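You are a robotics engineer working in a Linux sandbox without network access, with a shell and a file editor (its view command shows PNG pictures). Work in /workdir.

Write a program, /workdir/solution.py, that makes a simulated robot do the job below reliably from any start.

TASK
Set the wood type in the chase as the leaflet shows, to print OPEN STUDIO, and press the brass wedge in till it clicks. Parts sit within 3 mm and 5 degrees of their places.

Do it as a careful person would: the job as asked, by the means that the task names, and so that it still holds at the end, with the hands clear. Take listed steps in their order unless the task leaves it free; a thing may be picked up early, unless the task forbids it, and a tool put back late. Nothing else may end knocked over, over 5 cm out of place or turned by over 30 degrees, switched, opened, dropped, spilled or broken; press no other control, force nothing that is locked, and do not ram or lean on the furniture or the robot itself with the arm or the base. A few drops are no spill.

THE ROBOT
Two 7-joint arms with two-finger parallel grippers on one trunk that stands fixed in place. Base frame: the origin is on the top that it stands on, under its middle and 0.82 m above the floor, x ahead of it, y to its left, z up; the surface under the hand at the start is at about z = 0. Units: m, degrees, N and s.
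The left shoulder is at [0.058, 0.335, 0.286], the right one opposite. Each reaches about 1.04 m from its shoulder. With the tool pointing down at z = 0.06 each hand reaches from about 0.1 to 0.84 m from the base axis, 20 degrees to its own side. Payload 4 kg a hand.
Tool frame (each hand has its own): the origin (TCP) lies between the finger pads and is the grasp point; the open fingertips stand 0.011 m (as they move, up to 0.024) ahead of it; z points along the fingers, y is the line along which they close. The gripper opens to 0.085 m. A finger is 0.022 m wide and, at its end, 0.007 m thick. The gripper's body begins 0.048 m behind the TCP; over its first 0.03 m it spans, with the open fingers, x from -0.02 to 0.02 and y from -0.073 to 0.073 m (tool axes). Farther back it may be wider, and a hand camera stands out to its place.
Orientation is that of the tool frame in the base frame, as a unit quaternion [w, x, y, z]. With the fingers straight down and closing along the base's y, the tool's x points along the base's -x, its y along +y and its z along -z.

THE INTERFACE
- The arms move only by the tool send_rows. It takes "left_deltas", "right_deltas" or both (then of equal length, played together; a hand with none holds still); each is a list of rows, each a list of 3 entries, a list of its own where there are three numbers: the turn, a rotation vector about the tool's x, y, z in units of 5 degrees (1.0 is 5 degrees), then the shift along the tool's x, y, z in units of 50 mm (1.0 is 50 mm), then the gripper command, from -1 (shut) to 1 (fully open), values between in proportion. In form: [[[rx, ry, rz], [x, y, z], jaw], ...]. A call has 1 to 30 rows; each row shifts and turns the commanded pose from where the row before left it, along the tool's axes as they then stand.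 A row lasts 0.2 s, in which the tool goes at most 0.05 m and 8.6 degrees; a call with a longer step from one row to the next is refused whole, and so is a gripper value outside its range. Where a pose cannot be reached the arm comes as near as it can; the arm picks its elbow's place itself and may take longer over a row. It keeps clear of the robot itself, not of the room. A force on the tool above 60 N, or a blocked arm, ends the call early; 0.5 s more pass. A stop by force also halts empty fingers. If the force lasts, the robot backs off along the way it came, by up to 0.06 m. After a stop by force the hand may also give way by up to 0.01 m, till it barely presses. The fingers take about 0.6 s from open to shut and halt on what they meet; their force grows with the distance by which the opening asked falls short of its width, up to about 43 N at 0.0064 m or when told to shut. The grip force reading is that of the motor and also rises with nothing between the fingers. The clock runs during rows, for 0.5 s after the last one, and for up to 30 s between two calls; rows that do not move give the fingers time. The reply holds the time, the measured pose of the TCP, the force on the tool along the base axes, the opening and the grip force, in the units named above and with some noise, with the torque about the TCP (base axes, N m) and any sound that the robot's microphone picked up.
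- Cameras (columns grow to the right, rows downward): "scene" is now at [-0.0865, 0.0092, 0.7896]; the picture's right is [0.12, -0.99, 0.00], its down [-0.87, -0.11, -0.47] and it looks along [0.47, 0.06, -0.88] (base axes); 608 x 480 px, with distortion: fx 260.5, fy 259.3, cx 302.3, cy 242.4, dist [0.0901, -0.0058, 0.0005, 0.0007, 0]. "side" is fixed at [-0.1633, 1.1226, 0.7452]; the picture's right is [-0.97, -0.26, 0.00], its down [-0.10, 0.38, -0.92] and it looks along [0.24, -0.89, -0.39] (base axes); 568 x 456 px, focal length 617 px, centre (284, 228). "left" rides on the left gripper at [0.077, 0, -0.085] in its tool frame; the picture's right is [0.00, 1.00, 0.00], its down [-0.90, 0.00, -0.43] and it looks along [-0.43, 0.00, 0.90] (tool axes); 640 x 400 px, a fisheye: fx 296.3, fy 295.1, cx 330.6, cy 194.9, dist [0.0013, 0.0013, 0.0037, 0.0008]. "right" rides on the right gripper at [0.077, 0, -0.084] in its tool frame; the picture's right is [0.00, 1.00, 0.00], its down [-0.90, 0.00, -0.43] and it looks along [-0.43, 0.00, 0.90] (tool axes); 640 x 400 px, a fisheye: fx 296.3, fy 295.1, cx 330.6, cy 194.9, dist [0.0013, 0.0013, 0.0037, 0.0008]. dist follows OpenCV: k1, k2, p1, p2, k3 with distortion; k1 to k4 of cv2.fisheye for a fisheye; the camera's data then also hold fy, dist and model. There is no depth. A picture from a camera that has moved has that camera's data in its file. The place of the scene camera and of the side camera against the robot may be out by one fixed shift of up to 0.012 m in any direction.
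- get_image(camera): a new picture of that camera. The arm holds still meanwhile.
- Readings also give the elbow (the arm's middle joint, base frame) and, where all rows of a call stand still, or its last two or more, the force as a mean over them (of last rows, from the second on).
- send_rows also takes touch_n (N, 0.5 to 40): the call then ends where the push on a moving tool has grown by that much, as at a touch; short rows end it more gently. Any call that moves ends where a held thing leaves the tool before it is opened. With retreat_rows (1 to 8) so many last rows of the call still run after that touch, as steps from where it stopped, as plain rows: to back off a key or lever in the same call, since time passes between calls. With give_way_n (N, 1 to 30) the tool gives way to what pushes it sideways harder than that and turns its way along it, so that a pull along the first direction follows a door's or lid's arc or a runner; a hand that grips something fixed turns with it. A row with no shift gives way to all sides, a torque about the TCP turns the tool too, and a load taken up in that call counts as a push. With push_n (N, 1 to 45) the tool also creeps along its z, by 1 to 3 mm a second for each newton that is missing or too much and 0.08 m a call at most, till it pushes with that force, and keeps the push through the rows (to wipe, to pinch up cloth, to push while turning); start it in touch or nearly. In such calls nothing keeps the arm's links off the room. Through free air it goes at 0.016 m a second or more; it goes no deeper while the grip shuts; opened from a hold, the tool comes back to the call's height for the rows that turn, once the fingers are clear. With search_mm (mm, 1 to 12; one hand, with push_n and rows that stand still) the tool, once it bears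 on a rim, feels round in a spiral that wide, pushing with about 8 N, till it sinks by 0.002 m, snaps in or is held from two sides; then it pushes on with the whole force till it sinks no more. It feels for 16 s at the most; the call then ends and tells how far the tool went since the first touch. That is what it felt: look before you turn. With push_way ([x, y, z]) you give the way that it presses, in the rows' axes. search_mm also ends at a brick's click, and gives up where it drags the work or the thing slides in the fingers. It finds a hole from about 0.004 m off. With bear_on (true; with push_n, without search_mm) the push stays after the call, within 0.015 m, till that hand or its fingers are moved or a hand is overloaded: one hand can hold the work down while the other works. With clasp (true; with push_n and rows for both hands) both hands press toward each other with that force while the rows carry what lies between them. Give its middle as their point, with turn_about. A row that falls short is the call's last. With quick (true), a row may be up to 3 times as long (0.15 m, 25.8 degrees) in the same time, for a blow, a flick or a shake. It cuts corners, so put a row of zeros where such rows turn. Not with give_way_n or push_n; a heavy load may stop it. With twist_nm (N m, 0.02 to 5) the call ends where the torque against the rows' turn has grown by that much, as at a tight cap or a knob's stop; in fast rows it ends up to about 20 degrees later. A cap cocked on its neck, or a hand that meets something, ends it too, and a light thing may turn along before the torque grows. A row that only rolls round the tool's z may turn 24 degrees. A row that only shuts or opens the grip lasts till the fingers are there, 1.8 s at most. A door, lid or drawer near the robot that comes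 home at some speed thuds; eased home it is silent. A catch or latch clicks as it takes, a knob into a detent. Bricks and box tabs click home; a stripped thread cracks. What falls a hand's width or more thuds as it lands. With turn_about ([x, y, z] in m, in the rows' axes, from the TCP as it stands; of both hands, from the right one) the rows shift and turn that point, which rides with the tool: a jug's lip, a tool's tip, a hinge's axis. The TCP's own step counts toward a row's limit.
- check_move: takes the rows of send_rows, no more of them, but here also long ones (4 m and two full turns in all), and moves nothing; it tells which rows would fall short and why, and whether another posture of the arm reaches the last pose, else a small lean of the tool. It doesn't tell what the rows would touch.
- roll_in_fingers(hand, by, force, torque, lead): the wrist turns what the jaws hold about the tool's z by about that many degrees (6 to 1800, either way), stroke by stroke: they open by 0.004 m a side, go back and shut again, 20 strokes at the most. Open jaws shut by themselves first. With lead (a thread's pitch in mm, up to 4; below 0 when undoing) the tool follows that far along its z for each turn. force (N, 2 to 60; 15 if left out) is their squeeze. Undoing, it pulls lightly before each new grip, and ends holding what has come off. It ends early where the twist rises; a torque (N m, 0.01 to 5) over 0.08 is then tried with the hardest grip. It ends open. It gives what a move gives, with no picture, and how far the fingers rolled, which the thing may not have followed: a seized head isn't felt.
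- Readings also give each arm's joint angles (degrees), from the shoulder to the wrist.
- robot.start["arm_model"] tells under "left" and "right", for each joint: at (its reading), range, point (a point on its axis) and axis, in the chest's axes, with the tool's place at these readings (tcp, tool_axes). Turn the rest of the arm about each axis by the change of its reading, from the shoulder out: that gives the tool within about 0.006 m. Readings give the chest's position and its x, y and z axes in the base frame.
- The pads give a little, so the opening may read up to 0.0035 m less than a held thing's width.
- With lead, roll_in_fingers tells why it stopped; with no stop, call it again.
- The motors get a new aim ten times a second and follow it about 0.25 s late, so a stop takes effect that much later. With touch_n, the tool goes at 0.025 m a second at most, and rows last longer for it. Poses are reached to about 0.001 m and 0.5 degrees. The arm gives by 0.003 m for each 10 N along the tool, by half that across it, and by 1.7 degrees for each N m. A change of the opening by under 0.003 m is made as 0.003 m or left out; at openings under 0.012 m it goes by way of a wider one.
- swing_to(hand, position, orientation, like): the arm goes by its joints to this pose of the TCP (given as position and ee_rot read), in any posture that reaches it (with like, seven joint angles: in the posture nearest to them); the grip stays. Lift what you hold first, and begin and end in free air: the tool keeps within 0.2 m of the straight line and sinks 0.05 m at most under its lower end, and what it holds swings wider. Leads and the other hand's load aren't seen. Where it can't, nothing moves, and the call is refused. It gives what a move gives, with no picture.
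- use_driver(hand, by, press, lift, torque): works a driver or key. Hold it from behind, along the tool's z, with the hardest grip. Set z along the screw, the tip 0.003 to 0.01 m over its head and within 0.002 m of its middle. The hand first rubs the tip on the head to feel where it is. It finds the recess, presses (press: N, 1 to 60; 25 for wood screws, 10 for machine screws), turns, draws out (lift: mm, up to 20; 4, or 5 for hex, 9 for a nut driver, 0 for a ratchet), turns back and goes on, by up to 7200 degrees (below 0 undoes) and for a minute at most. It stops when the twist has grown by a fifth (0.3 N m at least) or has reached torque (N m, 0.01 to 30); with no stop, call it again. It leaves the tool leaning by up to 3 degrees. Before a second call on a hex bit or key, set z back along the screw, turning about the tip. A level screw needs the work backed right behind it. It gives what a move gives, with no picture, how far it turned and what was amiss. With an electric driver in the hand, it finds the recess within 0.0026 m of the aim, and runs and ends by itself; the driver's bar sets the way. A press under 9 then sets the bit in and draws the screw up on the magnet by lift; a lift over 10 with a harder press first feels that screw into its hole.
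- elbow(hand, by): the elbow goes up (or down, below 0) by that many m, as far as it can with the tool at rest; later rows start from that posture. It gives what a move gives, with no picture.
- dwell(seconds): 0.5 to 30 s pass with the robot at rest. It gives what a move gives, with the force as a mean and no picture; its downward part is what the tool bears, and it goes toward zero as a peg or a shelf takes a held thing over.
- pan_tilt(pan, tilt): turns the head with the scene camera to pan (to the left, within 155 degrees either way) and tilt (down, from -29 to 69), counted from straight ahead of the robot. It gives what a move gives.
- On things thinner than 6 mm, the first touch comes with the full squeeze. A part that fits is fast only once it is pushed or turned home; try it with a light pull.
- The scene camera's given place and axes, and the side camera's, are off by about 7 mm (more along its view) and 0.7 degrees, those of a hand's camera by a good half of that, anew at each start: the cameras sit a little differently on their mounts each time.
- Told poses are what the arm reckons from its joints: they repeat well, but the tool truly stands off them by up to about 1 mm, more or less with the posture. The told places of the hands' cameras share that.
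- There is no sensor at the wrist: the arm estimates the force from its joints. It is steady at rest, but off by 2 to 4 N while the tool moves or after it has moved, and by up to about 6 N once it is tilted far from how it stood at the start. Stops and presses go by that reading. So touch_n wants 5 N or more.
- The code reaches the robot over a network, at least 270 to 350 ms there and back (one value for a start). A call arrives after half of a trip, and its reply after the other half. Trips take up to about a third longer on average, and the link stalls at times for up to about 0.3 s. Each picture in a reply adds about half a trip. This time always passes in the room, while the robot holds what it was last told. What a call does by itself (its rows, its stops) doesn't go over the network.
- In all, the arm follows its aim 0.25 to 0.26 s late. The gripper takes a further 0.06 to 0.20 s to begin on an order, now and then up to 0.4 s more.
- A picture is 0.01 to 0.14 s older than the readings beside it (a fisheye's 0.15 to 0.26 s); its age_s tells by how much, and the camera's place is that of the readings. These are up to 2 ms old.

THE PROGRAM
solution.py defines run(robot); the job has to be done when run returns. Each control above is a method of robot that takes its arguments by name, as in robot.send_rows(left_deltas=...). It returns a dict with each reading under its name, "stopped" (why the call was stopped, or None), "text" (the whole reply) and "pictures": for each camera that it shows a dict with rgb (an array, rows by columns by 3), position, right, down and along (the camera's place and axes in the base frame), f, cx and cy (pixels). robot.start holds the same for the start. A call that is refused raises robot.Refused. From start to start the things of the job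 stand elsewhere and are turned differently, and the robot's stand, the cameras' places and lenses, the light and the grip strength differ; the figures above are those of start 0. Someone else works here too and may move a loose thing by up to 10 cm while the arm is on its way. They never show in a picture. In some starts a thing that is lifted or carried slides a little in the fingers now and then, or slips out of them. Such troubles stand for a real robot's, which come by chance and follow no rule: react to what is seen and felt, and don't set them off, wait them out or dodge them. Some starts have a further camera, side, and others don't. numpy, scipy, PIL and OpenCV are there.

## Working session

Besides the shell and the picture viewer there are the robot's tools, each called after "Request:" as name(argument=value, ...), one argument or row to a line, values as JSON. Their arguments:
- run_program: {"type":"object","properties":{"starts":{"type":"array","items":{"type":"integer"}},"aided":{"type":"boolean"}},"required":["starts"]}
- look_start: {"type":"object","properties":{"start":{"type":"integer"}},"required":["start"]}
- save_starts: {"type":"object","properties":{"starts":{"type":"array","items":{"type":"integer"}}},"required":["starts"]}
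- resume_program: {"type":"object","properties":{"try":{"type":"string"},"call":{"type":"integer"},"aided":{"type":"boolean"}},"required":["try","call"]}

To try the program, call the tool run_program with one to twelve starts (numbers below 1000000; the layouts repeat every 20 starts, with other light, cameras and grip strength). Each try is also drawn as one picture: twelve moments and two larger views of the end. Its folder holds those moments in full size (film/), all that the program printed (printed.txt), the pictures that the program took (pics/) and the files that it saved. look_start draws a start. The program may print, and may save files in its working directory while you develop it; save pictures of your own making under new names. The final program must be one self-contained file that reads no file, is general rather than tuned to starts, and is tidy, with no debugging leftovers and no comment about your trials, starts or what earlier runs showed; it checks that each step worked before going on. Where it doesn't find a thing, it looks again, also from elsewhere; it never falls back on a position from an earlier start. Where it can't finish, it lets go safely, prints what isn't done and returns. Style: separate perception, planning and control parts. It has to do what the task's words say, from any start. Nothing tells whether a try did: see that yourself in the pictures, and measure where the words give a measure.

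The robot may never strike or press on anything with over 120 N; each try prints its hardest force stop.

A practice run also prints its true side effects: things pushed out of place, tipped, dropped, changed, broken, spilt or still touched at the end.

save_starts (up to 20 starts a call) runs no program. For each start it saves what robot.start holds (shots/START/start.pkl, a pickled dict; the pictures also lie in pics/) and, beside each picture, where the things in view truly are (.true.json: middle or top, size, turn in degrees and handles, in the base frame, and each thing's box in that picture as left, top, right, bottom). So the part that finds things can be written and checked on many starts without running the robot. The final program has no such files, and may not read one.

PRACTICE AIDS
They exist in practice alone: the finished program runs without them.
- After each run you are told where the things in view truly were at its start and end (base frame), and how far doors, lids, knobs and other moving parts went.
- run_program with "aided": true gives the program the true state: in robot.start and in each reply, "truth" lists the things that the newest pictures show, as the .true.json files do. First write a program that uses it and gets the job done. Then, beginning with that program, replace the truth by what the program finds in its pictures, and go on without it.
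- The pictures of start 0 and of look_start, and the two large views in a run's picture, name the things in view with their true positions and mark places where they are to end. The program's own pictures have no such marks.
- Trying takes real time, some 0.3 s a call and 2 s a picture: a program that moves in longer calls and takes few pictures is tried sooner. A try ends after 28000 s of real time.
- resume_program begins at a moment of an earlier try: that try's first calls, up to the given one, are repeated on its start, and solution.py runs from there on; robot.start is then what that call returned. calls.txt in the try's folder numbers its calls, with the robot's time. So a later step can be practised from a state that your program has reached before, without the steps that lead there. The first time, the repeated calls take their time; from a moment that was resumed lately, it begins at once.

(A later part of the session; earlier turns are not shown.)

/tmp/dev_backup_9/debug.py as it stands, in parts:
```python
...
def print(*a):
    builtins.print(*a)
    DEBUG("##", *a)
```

Request:
run_program(
  starts=[70103,70104,70105,70106,70107,70108,70109,70110,70111,70112],
)

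```text
start 70103: the program ran to its end; ended at 737 s after 460 calls; force stops 0; side effects: none; picture: runs/043_start70103/film.png
truly, at the start (base frame, m): type chase middle [0.298, -0.072, 0.034], turned -87.0 degrees; letter o block middle [0.288, 0.148, 0.038], turned -87.0 degrees; letter p block middle [0.354, 0.281, 0.038], turned -87.0 degrees; letter e block middle [0.219, 0.08, 0.038], turned -87.0 degrees; letter n block middle [0.285, 0.213, 0.038], turned -87.0 degrees; letter s block middle [0.211, 0.275, 0.038], turned -87.0 degrees; letter t block middle [0.363, 0.086, 0.038], turned -87.0 degrees; letter u block middle [0.357, 0.216, 0.038], turned -87.0 degrees; letter d block middle [0.213, 0.21, 0.038], turned -87.0 degrees; letter i block middle [0.291, 0.083, 0.038], turned -87.0 degrees; letter o block middle [0.216, 0.145, 0.038], turned -87.0 degrees; end spacer middle [0.376, -0.243, 0.036], turned -87.0 degrees; spacing strip middle [0.304, -0.332, 0.036], turned -87.0 degrees; locking wedge middle [0.239, -0.334, 0.037], turned -87.0 degrees; type setting leaflet middle [0.542, -0.21, 0.143], turned -85.0 degrees; filbert brush middle [0.648, 0.203, 0.144], turned 126.0 degrees
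truly, at the end (base frame, m): type chase middle [0.298, -0.072, 0.034], turned -87.0 degrees; letter o block middle [0.34, -0.138, 0.042], turned -87.0 degrees; letter p block middle [0.339, -0.108, 0.042], turned -87.0 degrees; letter e block middle [0.337, -0.078, 0.042], turned -87.0 degrees; letter n block middle [0.336, -0.048, 0.042], turned -87.0 degrees; letter s block middle [0.284, -0.141, 0.042], turned -87.0 degrees; letter t block middle [0.282, -0.111, 0.042], turned -87.0 degrees; letter u block middle [0.281, -0.081, 0.042], turned -87.0 degrees; letter d block middle [0.28, -0.051, 0.042], turned -87.0 degrees; letter i block middle [0.279, -0.029, 0.042], turned -87.0 degrees; letter o block middle [0.278, -0.006, 0.042], turned -87.0 degrees; end spacer middle [0.334, -0.01, 0.04], turned -87.0 degrees; spacing strip middle [0.309, -0.072, 0.04], turned -87.0 degrees; locking wedge middle [0.249, -0.074, 0.042], turned -87.0 degrees; sponge middle [0.273, -0.525, 0.018]; paint tube middle [0.238, 0.442, 0.011], turned 91.0 degrees
O is set
P is set
E is set
N is set
spacer is set
strip is set
S is set
T is set
U is set
D is set
I is set
O is set
OPEN STUDIO is set and the wedge has clicked home

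start 70104: the program ran to its end; ended at 1137 s after 653 calls; force stops 0; side effects: none; picture: runs/043_start70104/film.png
truly, at the start (base frame, m): type chase middle [0.273, 0.004, 0.034], turned -89.0 degrees; letter o block middle [0.268, 0.224, 0.038], turned -89.0 degrees; letter p block middle [0.337, 0.356, 0.038], turned -89.0 degrees; letter e block middle [0.198, 0.157, 0.038], turned -89.0 degrees; letter n block middle [0.267, 0.289, 0.038], turned -89.0 degrees; letter s block middle [0.193, 0.352, 0.038], turned -89.0 degrees; letter t block middle [0.342, 0.161, 0.038], turned -89.0 degrees; letter u block middle [0.339, 0.291, 0.038], turned -89.0 degrees; letter d block middle [0.195, 0.287, 0.038], turned -89.0 degrees; letter i block middle [0.27, 0.159, 0.038], turned -89.0 degrees; letter o block middle [0.196, 0.222, 0.038], turned -89.0 degrees; end spacer middle [0.347, -0.169, 0.036], turned -89.0 degrees; spacing strip middle [0.274, -0.256, 0.036], turned -89.0 degrees; locking wedge middle [0.209, -0.257, 0.037], turned -89.0 degrees; type setting leaflet middle [0.487, -0.111, 0.143], turned -91.0 degrees; filbert brush middle [0.648, 0.253, 0.144], turned 126.0 degrees
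truly, at the end (base frame, m): type chase middle [0.273, 0.004, 0.034], turned -89.0 degrees; letter o block middle [0.314, -0.063, 0.042], turned -89.0 degrees; letter p block middle [0.313, -0.033, 0.042], turned -89.0 degrees; letter e block middle [0.312, -0.003, 0.042], turned -89.0 degrees; letter n block middle [0.312, 0.027, 0.042], turned -89.0 degrees; letter s block middle [0.258, -0.065, 0.042], turned 91.0 degrees; letter t block middle [0.257, -0.035, 0.042], turned -89.0 degrees; letter u block middle [0.256, -0.005, 0.042], turned -89.0 degrees; letter d block middle [0.255, 0.025, 0.042], turned -89.0 degrees; letter i block middle [0.255, 0.047, 0.042], turned -88.0 degrees; letter o block middle [0.255, 0.07, 0.042], turned -89.0 degrees; end spacer middle [0.311, 0.064, 0.04], turned -89.0 degrees; spacing strip middle [0.284, 0.004, 0.04], turned -89.0 degrees; locking wedge middle [0.225, 0.002, 0.042], turned -89.0 degrees; paint tube middle [0.238, 0.492, 0.011], turned 91.0 degrees; sponge middle [0.273, -0.475, 0.018]
O is set
P is set
E is set
N is set
spacer is set
strip is set
another try: the right arm stopped on its way: stopped in row 12 (right hand): the held thing left the tool; the commanded pose is now the measured one
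S has slipped out of the fingers
S lies tilted by 18 degrees
moving S to a better place
another try: the right arm stopped on its way: stopped in row 5 (right hand): the held thing left the tool; the commanded pose is now the measured one
S has slipped out of the fingers
S lies tilted by 90 degrees
moving S to a better place
another try: S met something on the board
S lies tilted by 90 degrees
moving S to a better place
S lies tilted by 90 degrees
moving S to a better place
S is set
T is set
U is set
D is set
I is set
O is set
OPEN STUDIO is set and the wedge has clicked home

start 70105: the program ran to its end; ended at 853 s after 515 calls; force stops 0; side effects: none; picture: runs/043_start70105/film.png
truly, at the start (base frame, m): type chase middle [0.28, 0.088, 0.034], turned -92.0 degrees; letter o block middle [0.287, 0.308, 0.038], turned -92.0 degrees; letter p block middle [0.363, 0.435, 0.038], turned -92.0 degrees; letter e block middle [0.213, 0.245, 0.038], turned -92.0 degrees; letter n block middle [0.289, 0.373, 0.038], turned -92.0 degrees; letter s block middle [0.219, 0.44, 0.038], turned -92.0 degrees; letter t block middle [0.357, 0.24, 0.038], turned -92.0 degrees; letter u block middle [0.361, 0.37, 0.038], turned -92.0 degrees; letter d block middle [0.217, 0.375, 0.038], turned -92.0 degrees; letter i block middle [0.285, 0.243, 0.038], turned -92.0 degrees; letter o block middle [0.215, 0.31, 0.038], turned -92.0 degrees; end spacer middle [0.344, -0.089, 0.036], turned -92.0 degrees; spacing strip middle [0.266, -0.172, 0.036], turned -92.0 degrees; locking wedge middle [0.201, -0.17, 0.037], turned -92.0 degrees; type setting leaflet middle [0.534, -0.006, 0.143], turned -91.0 degrees; type board middle [0.28, 0.088, 0.013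], turned -92.0 degrees
truly, at the end (base frame, m): type chase middle [0.28, 0.087, 0.034], turned -92.0 degrees; letter o block middle [0.317, 0.018, 0.042], turned -92.0 degrees; letter p block middle [0.318, 0.048, 0.042], turned -92.0 degrees; letter e block middle [0.319, 0.078, 0.042], turned -92.0 degrees; letter n block middle [0.32, 0.108, 0.042], turned -92.0 degrees; letter s block middle [0.26, 0.02, 0.042], turned -92.0 degrees; letter t block middle [0.261, 0.05, 0.042], turned -92.0 degrees; letter u block middle [0.262, 0.08, 0.042], turned -92.0 degrees; letter d block middle [0.263, 0.11, 0.042], turned -92.0 degrees; letter i block middle [0.264, 0.132, 0.042], turned -92.0 degrees; letter o block middle [0.265, 0.155, 0.042], turned -92.0 degrees; end spacer middle [0.321, 0.146, 0.04], turned -92.0 degrees; spacing strip middle [0.291, 0.087, 0.04], turned -92.0 degrees; locking wedge middle [0.231, 0.089, 0.042], turned -92.0 degrees; paint tube middle [0.238, 0.592, 0.011], turned 91.0 degrees; tube cap middle [0.238, 0.521, 0.021], turned 91.0 degrees
truly, parts that move: hair dryer power switch turns from 0 (shut) to 50 (open) degrees: -0 at the start, -0 to -0 on the way, -0 at the end
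O is set
P is set
E is set
moving N to a better place
N is set
spacer is set
strip is set
moving S to a better place
S is set
T is set
U is set
moving D to a better place
D is set
I is set
O is set
OPEN STUDIO is set and the wedge has clicked home

start 70106: the program ran to its end; ended at 718 s after 442 calls; force stops 0; side effects: none; picture: runs/043_start70106/film.png
truly, at the start (base frame, m): type chase middle [0.292, -0.002, 0.034], turned -88.0 degrees; letter o block middle [0.285, 0.218, 0.038], turned -88.0 degrees; letter p block middle [0.352, 0.35, 0.038], turned -88.0 degrees; letter e block middle [0.215, 0.15, 0.038], turned -88.0 degrees; letter n block middle [0.282, 0.283, 0.038], turned -88.0 degrees; letter s block middle [0.208, 0.345, 0.038], turned -88.0 degrees; letter t block middle [0.359, 0.155, 0.038], turned -88.0 degrees; letter u block middle [0.354, 0.285, 0.038], turned -88.0 degrees; letter d block middle [0.21, 0.28, 0.038], turned -88.0 degrees; letter i block middle [0.287, 0.153, 0.038], turned -88.0 degrees; letter o block middle [0.213, 0.215, 0.038], turned -88.0 degrees; end spacer middle [0.368, -0.174, 0.036], turned -88.0 degrees; spacing strip middle [0.296, -0.262, 0.036], turned -88.0 degrees; locking wedge middle [0.231, -0.264, 0.037], turned -88.0 degrees; type setting leaflet middle [0.533, -0.106, 0.143], turned -90.0 degrees; filbert brush middle [0.648, 0.253, 0.144], turned 126.0 degrees
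truly, at the end (base frame, m): type chase middle [0.292, -0.002, 0.034], turned -88.0 degrees; letter o block middle [0.334, -0.069, 0.042], turned -88.0 degrees; letter p block middle [0.333, -0.039, 0.042], turned -88.0 degrees; letter e block middle [0.332, -0.009, 0.042], turned -88.0 degrees; letter n block middle [0.33, 0.021, 0.042], turned -88.0 degrees; letter s block middle [0.277, -0.071, 0.042], turned -88.0 degrees; letter t block middle [0.276, -0.041, 0.042], turned -88.0 degrees; letter u block middle [0.275, -0.011, 0.042], turned -88.0 degrees; letter d block middle [0.274, 0.019, 0.042], turned -88.0 degrees; letter i block middle [0.274, 0.041, 0.042], turned -88.0 degrees; letter o block middle [0.272, 0.064, 0.042], turned -88.0 degrees; end spacer middle [0.329, 0.059, 0.04], turned -88.0 degrees; spacing strip middle [0.303, -0.002, 0.04], turned -88.0 degrees; locking wedge middle [0.244, -0.004, 0.042], turned -88.0 degrees; paint tube middle [0.238, 0.492, 0.011], turned 91.0 degrees; sponge middle [0.273, -0.475, 0.018]
O is set
P is set
E is set
N is set
spacer is set
strip is set
S is set
T is set
U is set
D is set
I is set
O is set
OPEN STUDIO is set and the wedge has clicked home

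start 70107: the program ran to its end; ended at 797 s after 480 calls; force stops 0; side effects: none; picture: runs/043_start70107/film.png
truly, at the start (base frame, m): type chase middle [0.27, 0.052, 0.034], turned -90.0 degrees; letter o block middle [0.27, 0.272, 0.038], turned -90.0 degrees; letter p block middle [0.342, 0.402, 0.038], turned -90.0 degrees; letter e block middle [0.198, 0.207, 0.038], turned -90.0 degrees; letter n block middle [0.27, 0.337, 0.038], turned -90.0 degrees; letter s block middle [0.198, 0.402, 0.038], turned -90.0 degrees; letter t block middle [0.342, 0.207, 0.038], turned -90.0 degrees; letter u block middle [0.342, 0.337, 0.038], turned -90.0 degrees; letter d block middle [0.198, 0.337, 0.038], turned -90.0 degrees; letter i block middle [0.27, 0.207, 0.038], turned -90.0 degrees; letter o block middle [0.198, 0.272, 0.038], turned -90.0 degrees; end spacer middle [0.34, -0.123, 0.036], turned -90.0 degrees; spacing strip middle [0.265, -0.208, 0.036], turned -90.0 degrees; locking wedge middle [0.2, -0.208, 0.037], turned -90.0 degrees; filbert brush middle [0.598, 0.303, 0.144], turned 126.0 degrees; medium bottle pump middle [0.61, 0.435, 0.163], slid to -0.0 (shut 0.0, open 0.014)
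truly, at the end (base frame, m): type chase middle [0.27, 0.052, 0.034], turned -90.0 degrees; letter o block middle [0.309, -0.016, 0.042], turned -90.0 degrees; letter p block middle [0.309, 0.014, 0.042], turned -90.0 degrees; letter e block middle [0.309, 0.044, 0.042], turned -90.0 degrees; letter n block middle [0.309, 0.074, 0.042], turned -90.0 degrees; letter s block middle [0.253, -0.016, 0.042], turned -90.0 degrees; letter t block middle [0.253, 0.014, 0.042], turned -90.0 degrees; letter u block middle [0.253, 0.044, 0.042], turned -90.0 degrees; letter d block middle [0.253, 0.074, 0.042], turned -90.0 degrees; letter i block middle [0.253, 0.096, 0.042], turned -90.0 degrees; letter o block middle [0.253, 0.119, 0.042], turned -90.0 degrees; end spacer middle [0.309, 0.111, 0.04], turned -90.0 degrees; spacing strip middle [0.281, 0.052, 0.04], turned -90.0 degrees; locking wedge middle [0.222, 0.052, 0.042], turned -90.0 degrees; paint tube middle [0.188, 0.542, 0.011], turned 91.0 degrees; paint tube middle [0.236, 0.542, 0.011], turned 91.0 degrees
truly, parts that move: medium bottle pump slides from 0 (shut) to 14 (open) mm: -0 at the start, -0 to -0 on the way, -0 at the end; hair dryer power switch turns from 0 (shut) to 50 (open) degrees: -0 at the start, -0 to -0 on the way, -0 at the end
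O is set
P is set
E is set
N is set
spacer is set
strip is set
moving S to a better place
S is set
T is set
U is set
D is set
I is set
O is set
OPEN STUDIO is set and the wedge has clicked home

start 70108: the program ran to its end; ended at 939 s after 548 calls; force stops 0; side effects: none; picture: runs/043_start70108/film.png
truly, at the start (base frame, m): type chase middle [0.255, 0.131, 0.034], turned -92.0 degrees; letter o block middle [0.264, 0.351, 0.038], turned -92.0 degrees; letter p block middle [0.34, 0.478, 0.038], turned -92.0 degrees; letter e block middle [0.189, 0.289, 0.038], turned -92.0 degrees; letter n block middle [0.266, 0.416, 0.038], turned -92.0 degrees; letter s block middle [0.197, 0.484, 0.038], turned -92.0 degrees; letter t block middle [0.333, 0.283, 0.038], turned -92.0 degrees; letter u block middle [0.338, 0.413, 0.038], turned -92.0 degrees; letter d block middle [0.194, 0.419, 0.038], turned -92.0 degrees; letter i block middle [0.261, 0.286, 0.038], turned -92.0 degrees; letter o block middle [0.192, 0.354, 0.038], turned -92.0 degrees; end spacer middle [0.319, -0.046, 0.036], turned -92.0 degrees; spacing strip middle [0.24, -0.128, 0.036], turned -92.0 degrees; locking wedge middle [0.176, -0.126, 0.037], turned -92.0 degrees; medium bottle pump middle [0.61, 0.535, 0.163], slid to -0.0 (shut 0.0, open 0.014); washing beaker middle [0.556, 0.715, 0.11], turned -90.0 degrees
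truly, at the end (base frame, m): type chase middle [0.255, 0.131, 0.034], turned -92.0 degrees; letter o block middle [0.292, 0.062, 0.042], turned -92.0 degrees; letter p block middle [0.293, 0.092, 0.042], turned -92.0 degrees; letter e block middle [0.294, 0.122, 0.042], turned -92.0 degrees; letter n block middle [0.295, 0.152, 0.042], turned -92.0 degrees; letter s block middle [0.236, 0.064, 0.042], turned -92.0 degrees; letter t block middle [0.237, 0.094, 0.042], turned -92.0 degrees; letter u block middle [0.238, 0.124, 0.042], turned -92.0 degrees; letter d block middle [0.239, 0.154, 0.042], turned -92.0 degrees; letter i block middle [0.24, 0.176, 0.042], turned -92.0 degrees; letter o block middle [0.241, 0.199, 0.042], turned -92.0 degrees; end spacer middle [0.297, 0.189, 0.04], turned -92.0 degrees; spacing strip middle [0.266, 0.131, 0.04], turned -92.0 degrees; locking wedge middle [0.207, 0.133, 0.042], turned -92.0 degrees; tube cap middle [0.188, 0.571, 0.021], turned 91.0 degrees; tube cap middle [0.236, 0.571, 0.021], turned 91.0 degrees
truly, parts that move: medium bottle pump slides from 0 (shut) to 14 (open) mm: -0 at the start, -0 to -0 on the way, -0 at the end; hair dryer power switch turns from 0 (shut) to 50 (open) degrees: -0 at the start, -0 to -0 on the way, -0 at the end
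moving O to a better place
O is set
P is set
E is set
moving N to a better place
N is set
spacer is set
another try: the right arm stopped on its way: stopped in row 9 (right hand): the held thing left the tool; the commanded pose is now the measured one
strip has slipped out of the fingers
strip lies tilted by 5 degrees
moving strip to a better place
strip is set
moving S to a better place
S is set
T is set
U is set
moving D to a better place
D is set
I is set
O is set
OPEN STUDIO is set and the wedge has clicked home

start 70109: the program ran to its end; ended at 821 s after 519 calls; force stops 0; side effects: none; picture: runs/043_start70109/film.png
truly, at the start (base frame, m): type chase middle [0.252, 0.097, 0.034], turned -92.0 degrees; letter o block middle [0.259, 0.317, 0.038], turned -92.0 degrees; letter p block middle [0.336, 0.444, 0.038], turned -92.0 degrees; letter e block middle [0.185, 0.254, 0.038], turned -92.0 degrees; letter n block middle [0.261, 0.382, 0.038], turned -92.0 degrees; letter s block middle [0.192, 0.449, 0.038], turned -92.0 degrees; letter t block middle [0.329, 0.249, 0.038], turned -92.0 degrees; letter u block middle [0.333, 0.379, 0.038], turned -92.0 degrees; letter d block middle [0.189, 0.384, 0.038], turned -92.0 degrees; letter i block middle [0.257, 0.252, 0.038], turned -92.0 degrees; letter o block middle [0.187, 0.319, 0.038], turned -92.0 degrees; end spacer middle [0.316, -0.08, 0.036], turned -92.0 degrees; spacing strip middle [0.238, -0.163, 0.036], turned -92.0 degrees; locking wedge middle [0.173, -0.161, 0.037], turned -92.0 degrees; type setting leaflet middle [0.489, -0.073, 0.143], turned -95.0 degrees; medium bottle pump middle [0.61, 0.485, 0.163], slid to -0.0 (shut 0.0, open 0.014)
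truly, at the end (base frame, m): type chase middle [0.252, 0.096, 0.034], turned -92.0 degrees; letter o block middle [0.289, 0.027, 0.042], turned -92.0 degrees; letter p block middle [0.29, 0.057, 0.042], turned -92.0 degrees; letter e block middle [0.291, 0.087, 0.042], turned -92.0 degrees; letter n block middle [0.292, 0.117, 0.042], turned -92.0 degrees; letter s block middle [0.233, 0.029, 0.042], turned -92.0 degrees; letter t block middle [0.234, 0.059, 0.042], turned -92.0 degrees; letter u block middle [0.235, 0.089, 0.042], turned -92.0 degrees; letter d block middle [0.236, 0.119, 0.042], turned -92.0 degrees; letter i block middle [0.237, 0.142, 0.042], turned -92.0 degrees; letter o block middle [0.237, 0.164, 0.042], turned -92.0 degrees; end spacer middle [0.293, 0.155, 0.04], turned -92.0 degrees; spacing strip middle [0.263, 0.096, 0.04], turned -92.0 degrees; locking wedge middle [0.204, 0.098, 0.042], turned -92.0 degrees; paint tube middle [0.188, 0.592, 0.011], turned 91.0 degrees; paint tube middle [0.236, 0.592, 0.011], turned 91.0 degrees
truly, parts that move: medium bottle pump slides from 0 (shut) to 14 (open) mm: -0 at the start, -0 to -0 on the way, -0 at the end; hair dryer power switch turns from 0 (shut) to 50 (open) degrees: -0 at the start, -0 to -0 on the way, -0 at the end
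O is set
P is set
E is set
moving N to a better place
N is set
spacer is set
strip is set
moving S to a better place
S is set
T is set
U is set
moving D to a better place
D is set
I is set
moving O to a better place
O is set
OPEN STUDIO is set and the wedge has clicked home

start 70110: the program ran to its end; ended at 811 s after 496 calls; force stops 0; side effects: none; picture: runs/043_start70110/film.png
truly, at the start (base frame, m): type chase middle [0.297, 0.056, 0.034], turned -90.0 degrees; letter o block middle [0.296, 0.276, 0.038], turned -90.0 degrees; letter p block middle [0.367, 0.407, 0.038], turned -90.0 degrees; letter e block middle [0.224, 0.211, 0.038], turned -90.0 degrees; letter n block middle [0.296, 0.341, 0.038], turned -90.0 degrees; letter s block middle [0.223, 0.406, 0.038], turned -90.0 degrees; letter t block middle [0.368, 0.212, 0.038], turned -90.0 degrees; letter u block middle [0.368, 0.342, 0.038], turned -90.0 degrees; letter d block middle [0.224, 0.341, 0.038], turned -90.0 degrees; letter i block middle [0.296, 0.211, 0.038], turned -90.0 degrees; letter o block middle [0.224, 0.276, 0.038], turned -90.0 degrees; end spacer middle [0.368, -0.118, 0.036], turned -90.0 degrees; spacing strip middle [0.293, -0.204, 0.036], turned -90.0 degrees; locking wedge middle [0.228, -0.204, 0.037], turned -90.0 degrees; type setting leaflet middle [0.508, -0.091, 0.143], turned -91.0 degrees; filbert brush middle [0.648, 0.303, 0.144], turned 126.0 degrees
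truly, at the end (base frame, m): type chase middle [0.297, 0.056, 0.034], turned -90.0 degrees; letter o block middle [0.336, -0.011, 0.042], turned -90.0 degrees; letter p block middle [0.336, 0.019, 0.042], turned -90.0 degrees; letter e block middle [0.336, 0.049, 0.042], turned -90.0 degrees; letter n block middle [0.336, 0.079, 0.042], turned -90.0 degrees; letter s block middle [0.28, -0.012, 0.042], turned -90.0 degrees; letter t block middle [0.28, 0.018, 0.042], turned -90.0 degrees; letter u block middle [0.28, 0.048, 0.042], turned -90.0 degrees; letter d block middle [0.28, 0.078, 0.042], turned -90.0 degrees; letter i block middle [0.279, 0.101, 0.042], turned -90.0 degrees; letter o block middle [0.28, 0.124, 0.042], turned -90.0 degrees; end spacer middle [0.336, 0.116, 0.04], turned -90.0 degrees; spacing strip middle [0.308, 0.057, 0.04], turned -90.0 degrees; locking wedge middle [0.248, 0.056, 0.042], turned -90.0 degrees; paint tube middle [0.238, 0.542, 0.011], turned 91.0 degrees; paint tube middle [0.286, 0.542, 0.011], turned 91.0 degrees
O is set
P is set
E is set
moving N to a better place
N is set
spacer is set
strip is set
moving S to a better place
S is set
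T is set
U is set
D is set
I is set
O is set
OPEN STUDIO is set and the wedge has clicked home

start 70111: the program ran to its end; ended at 818 s after 496 calls; force stops 0; side effects: none; picture: runs/043_start70111/film.png
truly, at the start (base frame, m): type chase middle [0.271, 0.0, 0.034], turned -90.0 degrees; letter o block middle [0.271, 0.22, 0.038], turned -90.0 degrees; letter p block middle [0.343, 0.35, 0.038], turned -90.0 degrees; letter e block middle [0.199, 0.155, 0.038], turned -90.0 degrees; letter n block middle [0.271, 0.285, 0.038], turned -90.0 degrees; letter s block middle [0.199, 0.35, 0.038], turned -90.0 degrees; letter t block middle [0.343, 0.155, 0.038], turned -90.0 degrees; letter u block middle [0.343, 0.285, 0.038], turned -90.0 degrees; letter d block middle [0.199, 0.285, 0.038], turned -90.0 degrees; letter i block middle [0.271, 0.155, 0.038], turned -90.0 degrees; letter o block middle [0.199, 0.22, 0.038], turned -90.0 degrees; end spacer middle [0.341, -0.175, 0.036], turned -90.0 degrees; spacing strip middle [0.266, -0.26, 0.036], turned -90.0 degrees; locking wedge middle [0.201, -0.26, 0.037], turned -90.0 degrees; type setting leaflet middle [0.488, -0.105, 0.143], turned -95.0 degrees; filbert brush middle [0.598, 0.253, 0.144], turned 126.0 degrees
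truly, at the end (base frame, m): type chase middle [0.271, -0.001, 0.034], turned -90.0 degrees; letter o block middle [0.311, -0.069, 0.042], turned -90.0 degrees; letter p block middle [0.31, -0.039, 0.042], turned -90.0 degrees; letter e block middle [0.31, -0.009, 0.042], turned -90.0 degrees; letter n block middle [0.31, 0.021, 0.042], turned -90.0 degrees; letter s block middle [0.254, -0.069, 0.042], turned -90.0 degrees; letter t block middle [0.254, -0.039, 0.042], turned -90.0 degrees; letter u block middle [0.254, -0.009, 0.042], turned -90.0 degrees; letter d block middle [0.254, 0.021, 0.042], turned -90.0 degrees; letter i block middle [0.254, 0.043, 0.042], turned -90.0 degrees; letter o block middle [0.254, 0.065, 0.042], turned -90.0 degrees; end spacer middle [0.31, 0.059, 0.04], turned -90.0 degrees; spacing strip middle [0.282, -0.001, 0.04], turned -90.0 degrees; locking wedge middle [0.223, -0.001, 0.042], turned -90.0 degrees; hair dryer power switch middle [0.434, -0.577, 0.065], turned to -0.0 degrees (shut 0.0, open 50.0); paint tube middle [0.188, 0.492, 0.011], turned 91.0 degrees
truly, parts that move: hair dryer power switch turns from 0 (shut) to 50 (open) degrees: -0 at the start, -0 to -0 on the way, -0 at the end
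O is set
P is set
E is set
N is set
spacer is set
strip is set
S is set
T is set
another try: U is not where it was
another try: U has been moved
U is set
D is set
I is set
O is set
OPEN STUDIO is set and the wedge has clicked home

start 70112: the program ran to its end; ended at 890 s after 539 calls; force stops 0; side effects: none; picture: runs/043_start70112/film.png
truly, at the start (base frame, m): type chase middle [0.3, 0.088, 0.034], turned -87.0 degrees; letter o block middle [0.289, 0.308, 0.038], turned -87.0 degrees; letter p block middle [0.354, 0.441, 0.038], turned -87.0 degrees; letter e block middle [0.22, 0.239, 0.038], turned -87.0 degrees; letter n block middle [0.285, 0.373, 0.038], turned -87.0 degrees; letter s block middle [0.21, 0.434, 0.038], turned -87.0 degrees; letter t block middle [0.364, 0.247, 0.038], turned -87.0 degrees; letter u block middle [0.357, 0.377, 0.038], turned -87.0 degrees; letter d block middle [0.213, 0.369, 0.038], turned -87.0 degrees; letter i block middle [0.292, 0.243, 0.038], turned -87.0 degrees; letter o block middle [0.217, 0.304, 0.038], turned -87.0 degrees; end spacer middle [0.379, -0.083, 0.036], turned -87.0 degrees; spacing strip middle [0.308, -0.172, 0.036], turned -87.0 degrees; locking wedge middle [0.243, -0.175, 0.037], turned -87.0 degrees; bottle cap middle [0.493, 0.853, 0.143], turned -87.0 degrees; type setting leaflet middle [0.53, -0.08, 0.143], turned -93.0 degrees
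truly, at the end (base frame, m): type chase middle [0.3, 0.088, 0.034], turned -87.0 degrees; letter o block middle [0.342, 0.022, 0.042], turned -87.0 degrees; letter p block middle [0.341, 0.052, 0.042], turned -87.0 degrees; letter e block middle [0.339, 0.082, 0.042], turned -87.0 degrees; letter n block middle [0.338, 0.112, 0.042], turned -87.0 degrees; letter s block middle [0.286, 0.019, 0.042], turned -87.0 degrees; letter t block middle [0.284, 0.049, 0.042], turned -87.0 degrees; letter u block middle [0.283, 0.079, 0.042], turned -87.0 degrees; letter d block middle [0.281, 0.109, 0.042], turned -87.0 degrees; letter i block middle [0.28, 0.131, 0.042], turned -87.0 degrees; letter o block middle [0.279, 0.154, 0.042], turned -87.0 degrees; end spacer middle [0.336, 0.149, 0.04], turned -87.0 degrees; spacing strip middle [0.311, 0.088, 0.04], turned -87.0 degrees; locking wedge middle [0.251, 0.085, 0.042], turned -87.0 degrees; paint tube middle [0.238, 0.592, 0.011], turned 91.0 degrees; tube cap middle [0.238, 0.521, 0.021], turned 91.0 degrees
truly, parts that move: hair dryer power switch turns from 0 (shut) to 50 (open) degrees: -0 at the start, -0 to -0 on the way, -0 at the end
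O is set
P is set
another try: the right arm stopped on its way: stopped in row 7 (right hand): the held thing left the tool; the commanded pose is now the measured one
E has slipped out of the fingers
E is set
moving N to a better place
N is set
spacer is set
strip is set
moving S to a better place
S is set
T is set
U is set
moving D to a better place
D is set
another try: I is not where it was
I is set
O is set
OPEN STUDIO is set and the wedge has clicked home
```

```bash
cd /workdir/runs; md5sum ../solution.py 043_start70104/solution.py; python3 - <<'EOF'
import numpy as np
# true end states as reported (mm, degrees): chase x,y,turn; then O P E N S T U D I O spacer strip wedge
E={
70103:"298 -72 -87|340 -138|339 -108|337 -78|336 -48|284 -141|282 -111|281 -81|280 -51|279 -29|278 -6|334 -10|309 -72|249 -74",
70104:"273 4 -89|314 -63|313 -33|312 -3|312 27|258 -65|257 -35|256 -5|255 25|255 47|255 70|311 64|284 4|225 2",
70105:"280 87 -92|317 18|318 48|319 78|320 108|260 20|261 50|262 80|263 110|264 132|265 155|321 146|291 87|231 89",
70106:"292 -2 -88|334 -69|333 -39|332 -9|330 21|277 -71|276 -41|275 -11|274 19|274 41|272 64|329 59|303 -2|244 -4",
70107:"270 52 -90|309 -16|309 14|309 44|309 74|253 -16|253 14|253 44|253 74|253 96|253 119|309 111|281 52|222 52",
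70108:"255 131 -92|292 62|293 92|294 122|295 152|236 64|237 94|238 124|239 154|240 176|241 199|297 189|266 131|207 133",
70109:"252 96 -92|289 27|290 57|291 87|292 117|233 29|234 59|235 89|236 119|237 142|237 164|293 155|263 96|204 98",
70110:"297 56 -90|336 -11|336 19|336 49|336 79|280 -12|280 18|280 48|280 78|279 101|280 124|336 116|308 57|248 56",
70111:"271 -1 -90|311 -69|310 -39|310 -9|310 21|254 -69|254 -39|254 -9|254 21|254 43|254 65|310 59|282 -1|223 -1",
70112:"300 88 -87|342 22|341 52|339 82|338 112|286 19|284 49|283 79|281 109|280 131|279 154|336 149|311 88|251 85"}
nom=np.array([(68,39),(38,39),(8,39),(-22,39),(68,-17),(38,-17),(8,-17),(-22,-17),(-44,-17),(-66,-17),(-59,39),(0,11),(0,-48)])
for k,s in E.items():
    p=[np.array(x.split(),float) for x in s.split('|')]; a=np.radians(p[0][2])
    R=np.array([[np.cos(a),-np.sin(a)],[np.sin(a),np.cos(a)]])
    loc=(np.array(p[1:])-p[0][:2])@R
    print(k,'worst offset mm',np.linalg.norm(loc-nom,axis=1).max().round(1))
EOF
python3 - <<'EOF'
import glob
from PIL import Image
out=Image.new('RGB',(1280,800))
for i,s in enumerate(('70104','70106')):
    f=sorted(glob.glob(f'/workdir/runs/043_start{s}/pics/*_[lr]*.png'))
    print(s,f[-2:])
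    for j in (0,1):
        out.paste(Image.open(f[-2+j]),(640*j,400*i))
out.save('/tmp/end_check.png')
EOF
```

```text
e825d519ee16d1f22a3941746098837a  ../solution.py
e825d519ee16d1f22a3941746098837a  043_start70104/solution.py
70103 worst offset mm 1.2
70104 worst offset mm 1.2
70105 worst offset mm 1.5
70106 worst offset mm 0.9
70107 worst offset mm 1.0
70108 worst offset mm 1.6
70109 worst offset mm 1.5
70110 worst offset mm 2.0
70111 worst offset mm 1.0
70112 worst offset mm 1.2
70104 ['/workdir/runs/043_start70104/pics/689_left.png', '/workdir/runs/043_start70104/pics/700_left.png']
70106 ['/workdir/runs/043_start70106/pics/470_left.png', '/workdir/runs/043_start70106/pics/483_left.png']
```

View /tmp/end_check.png

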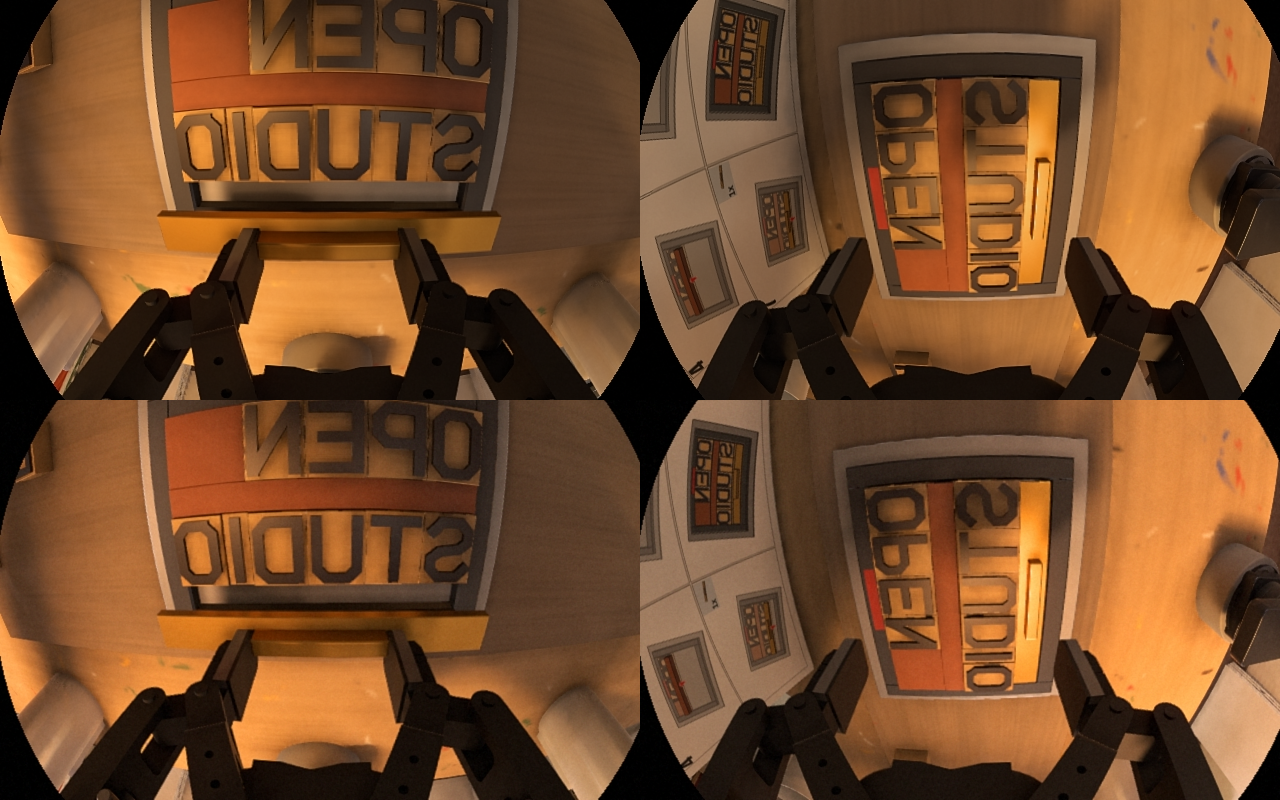

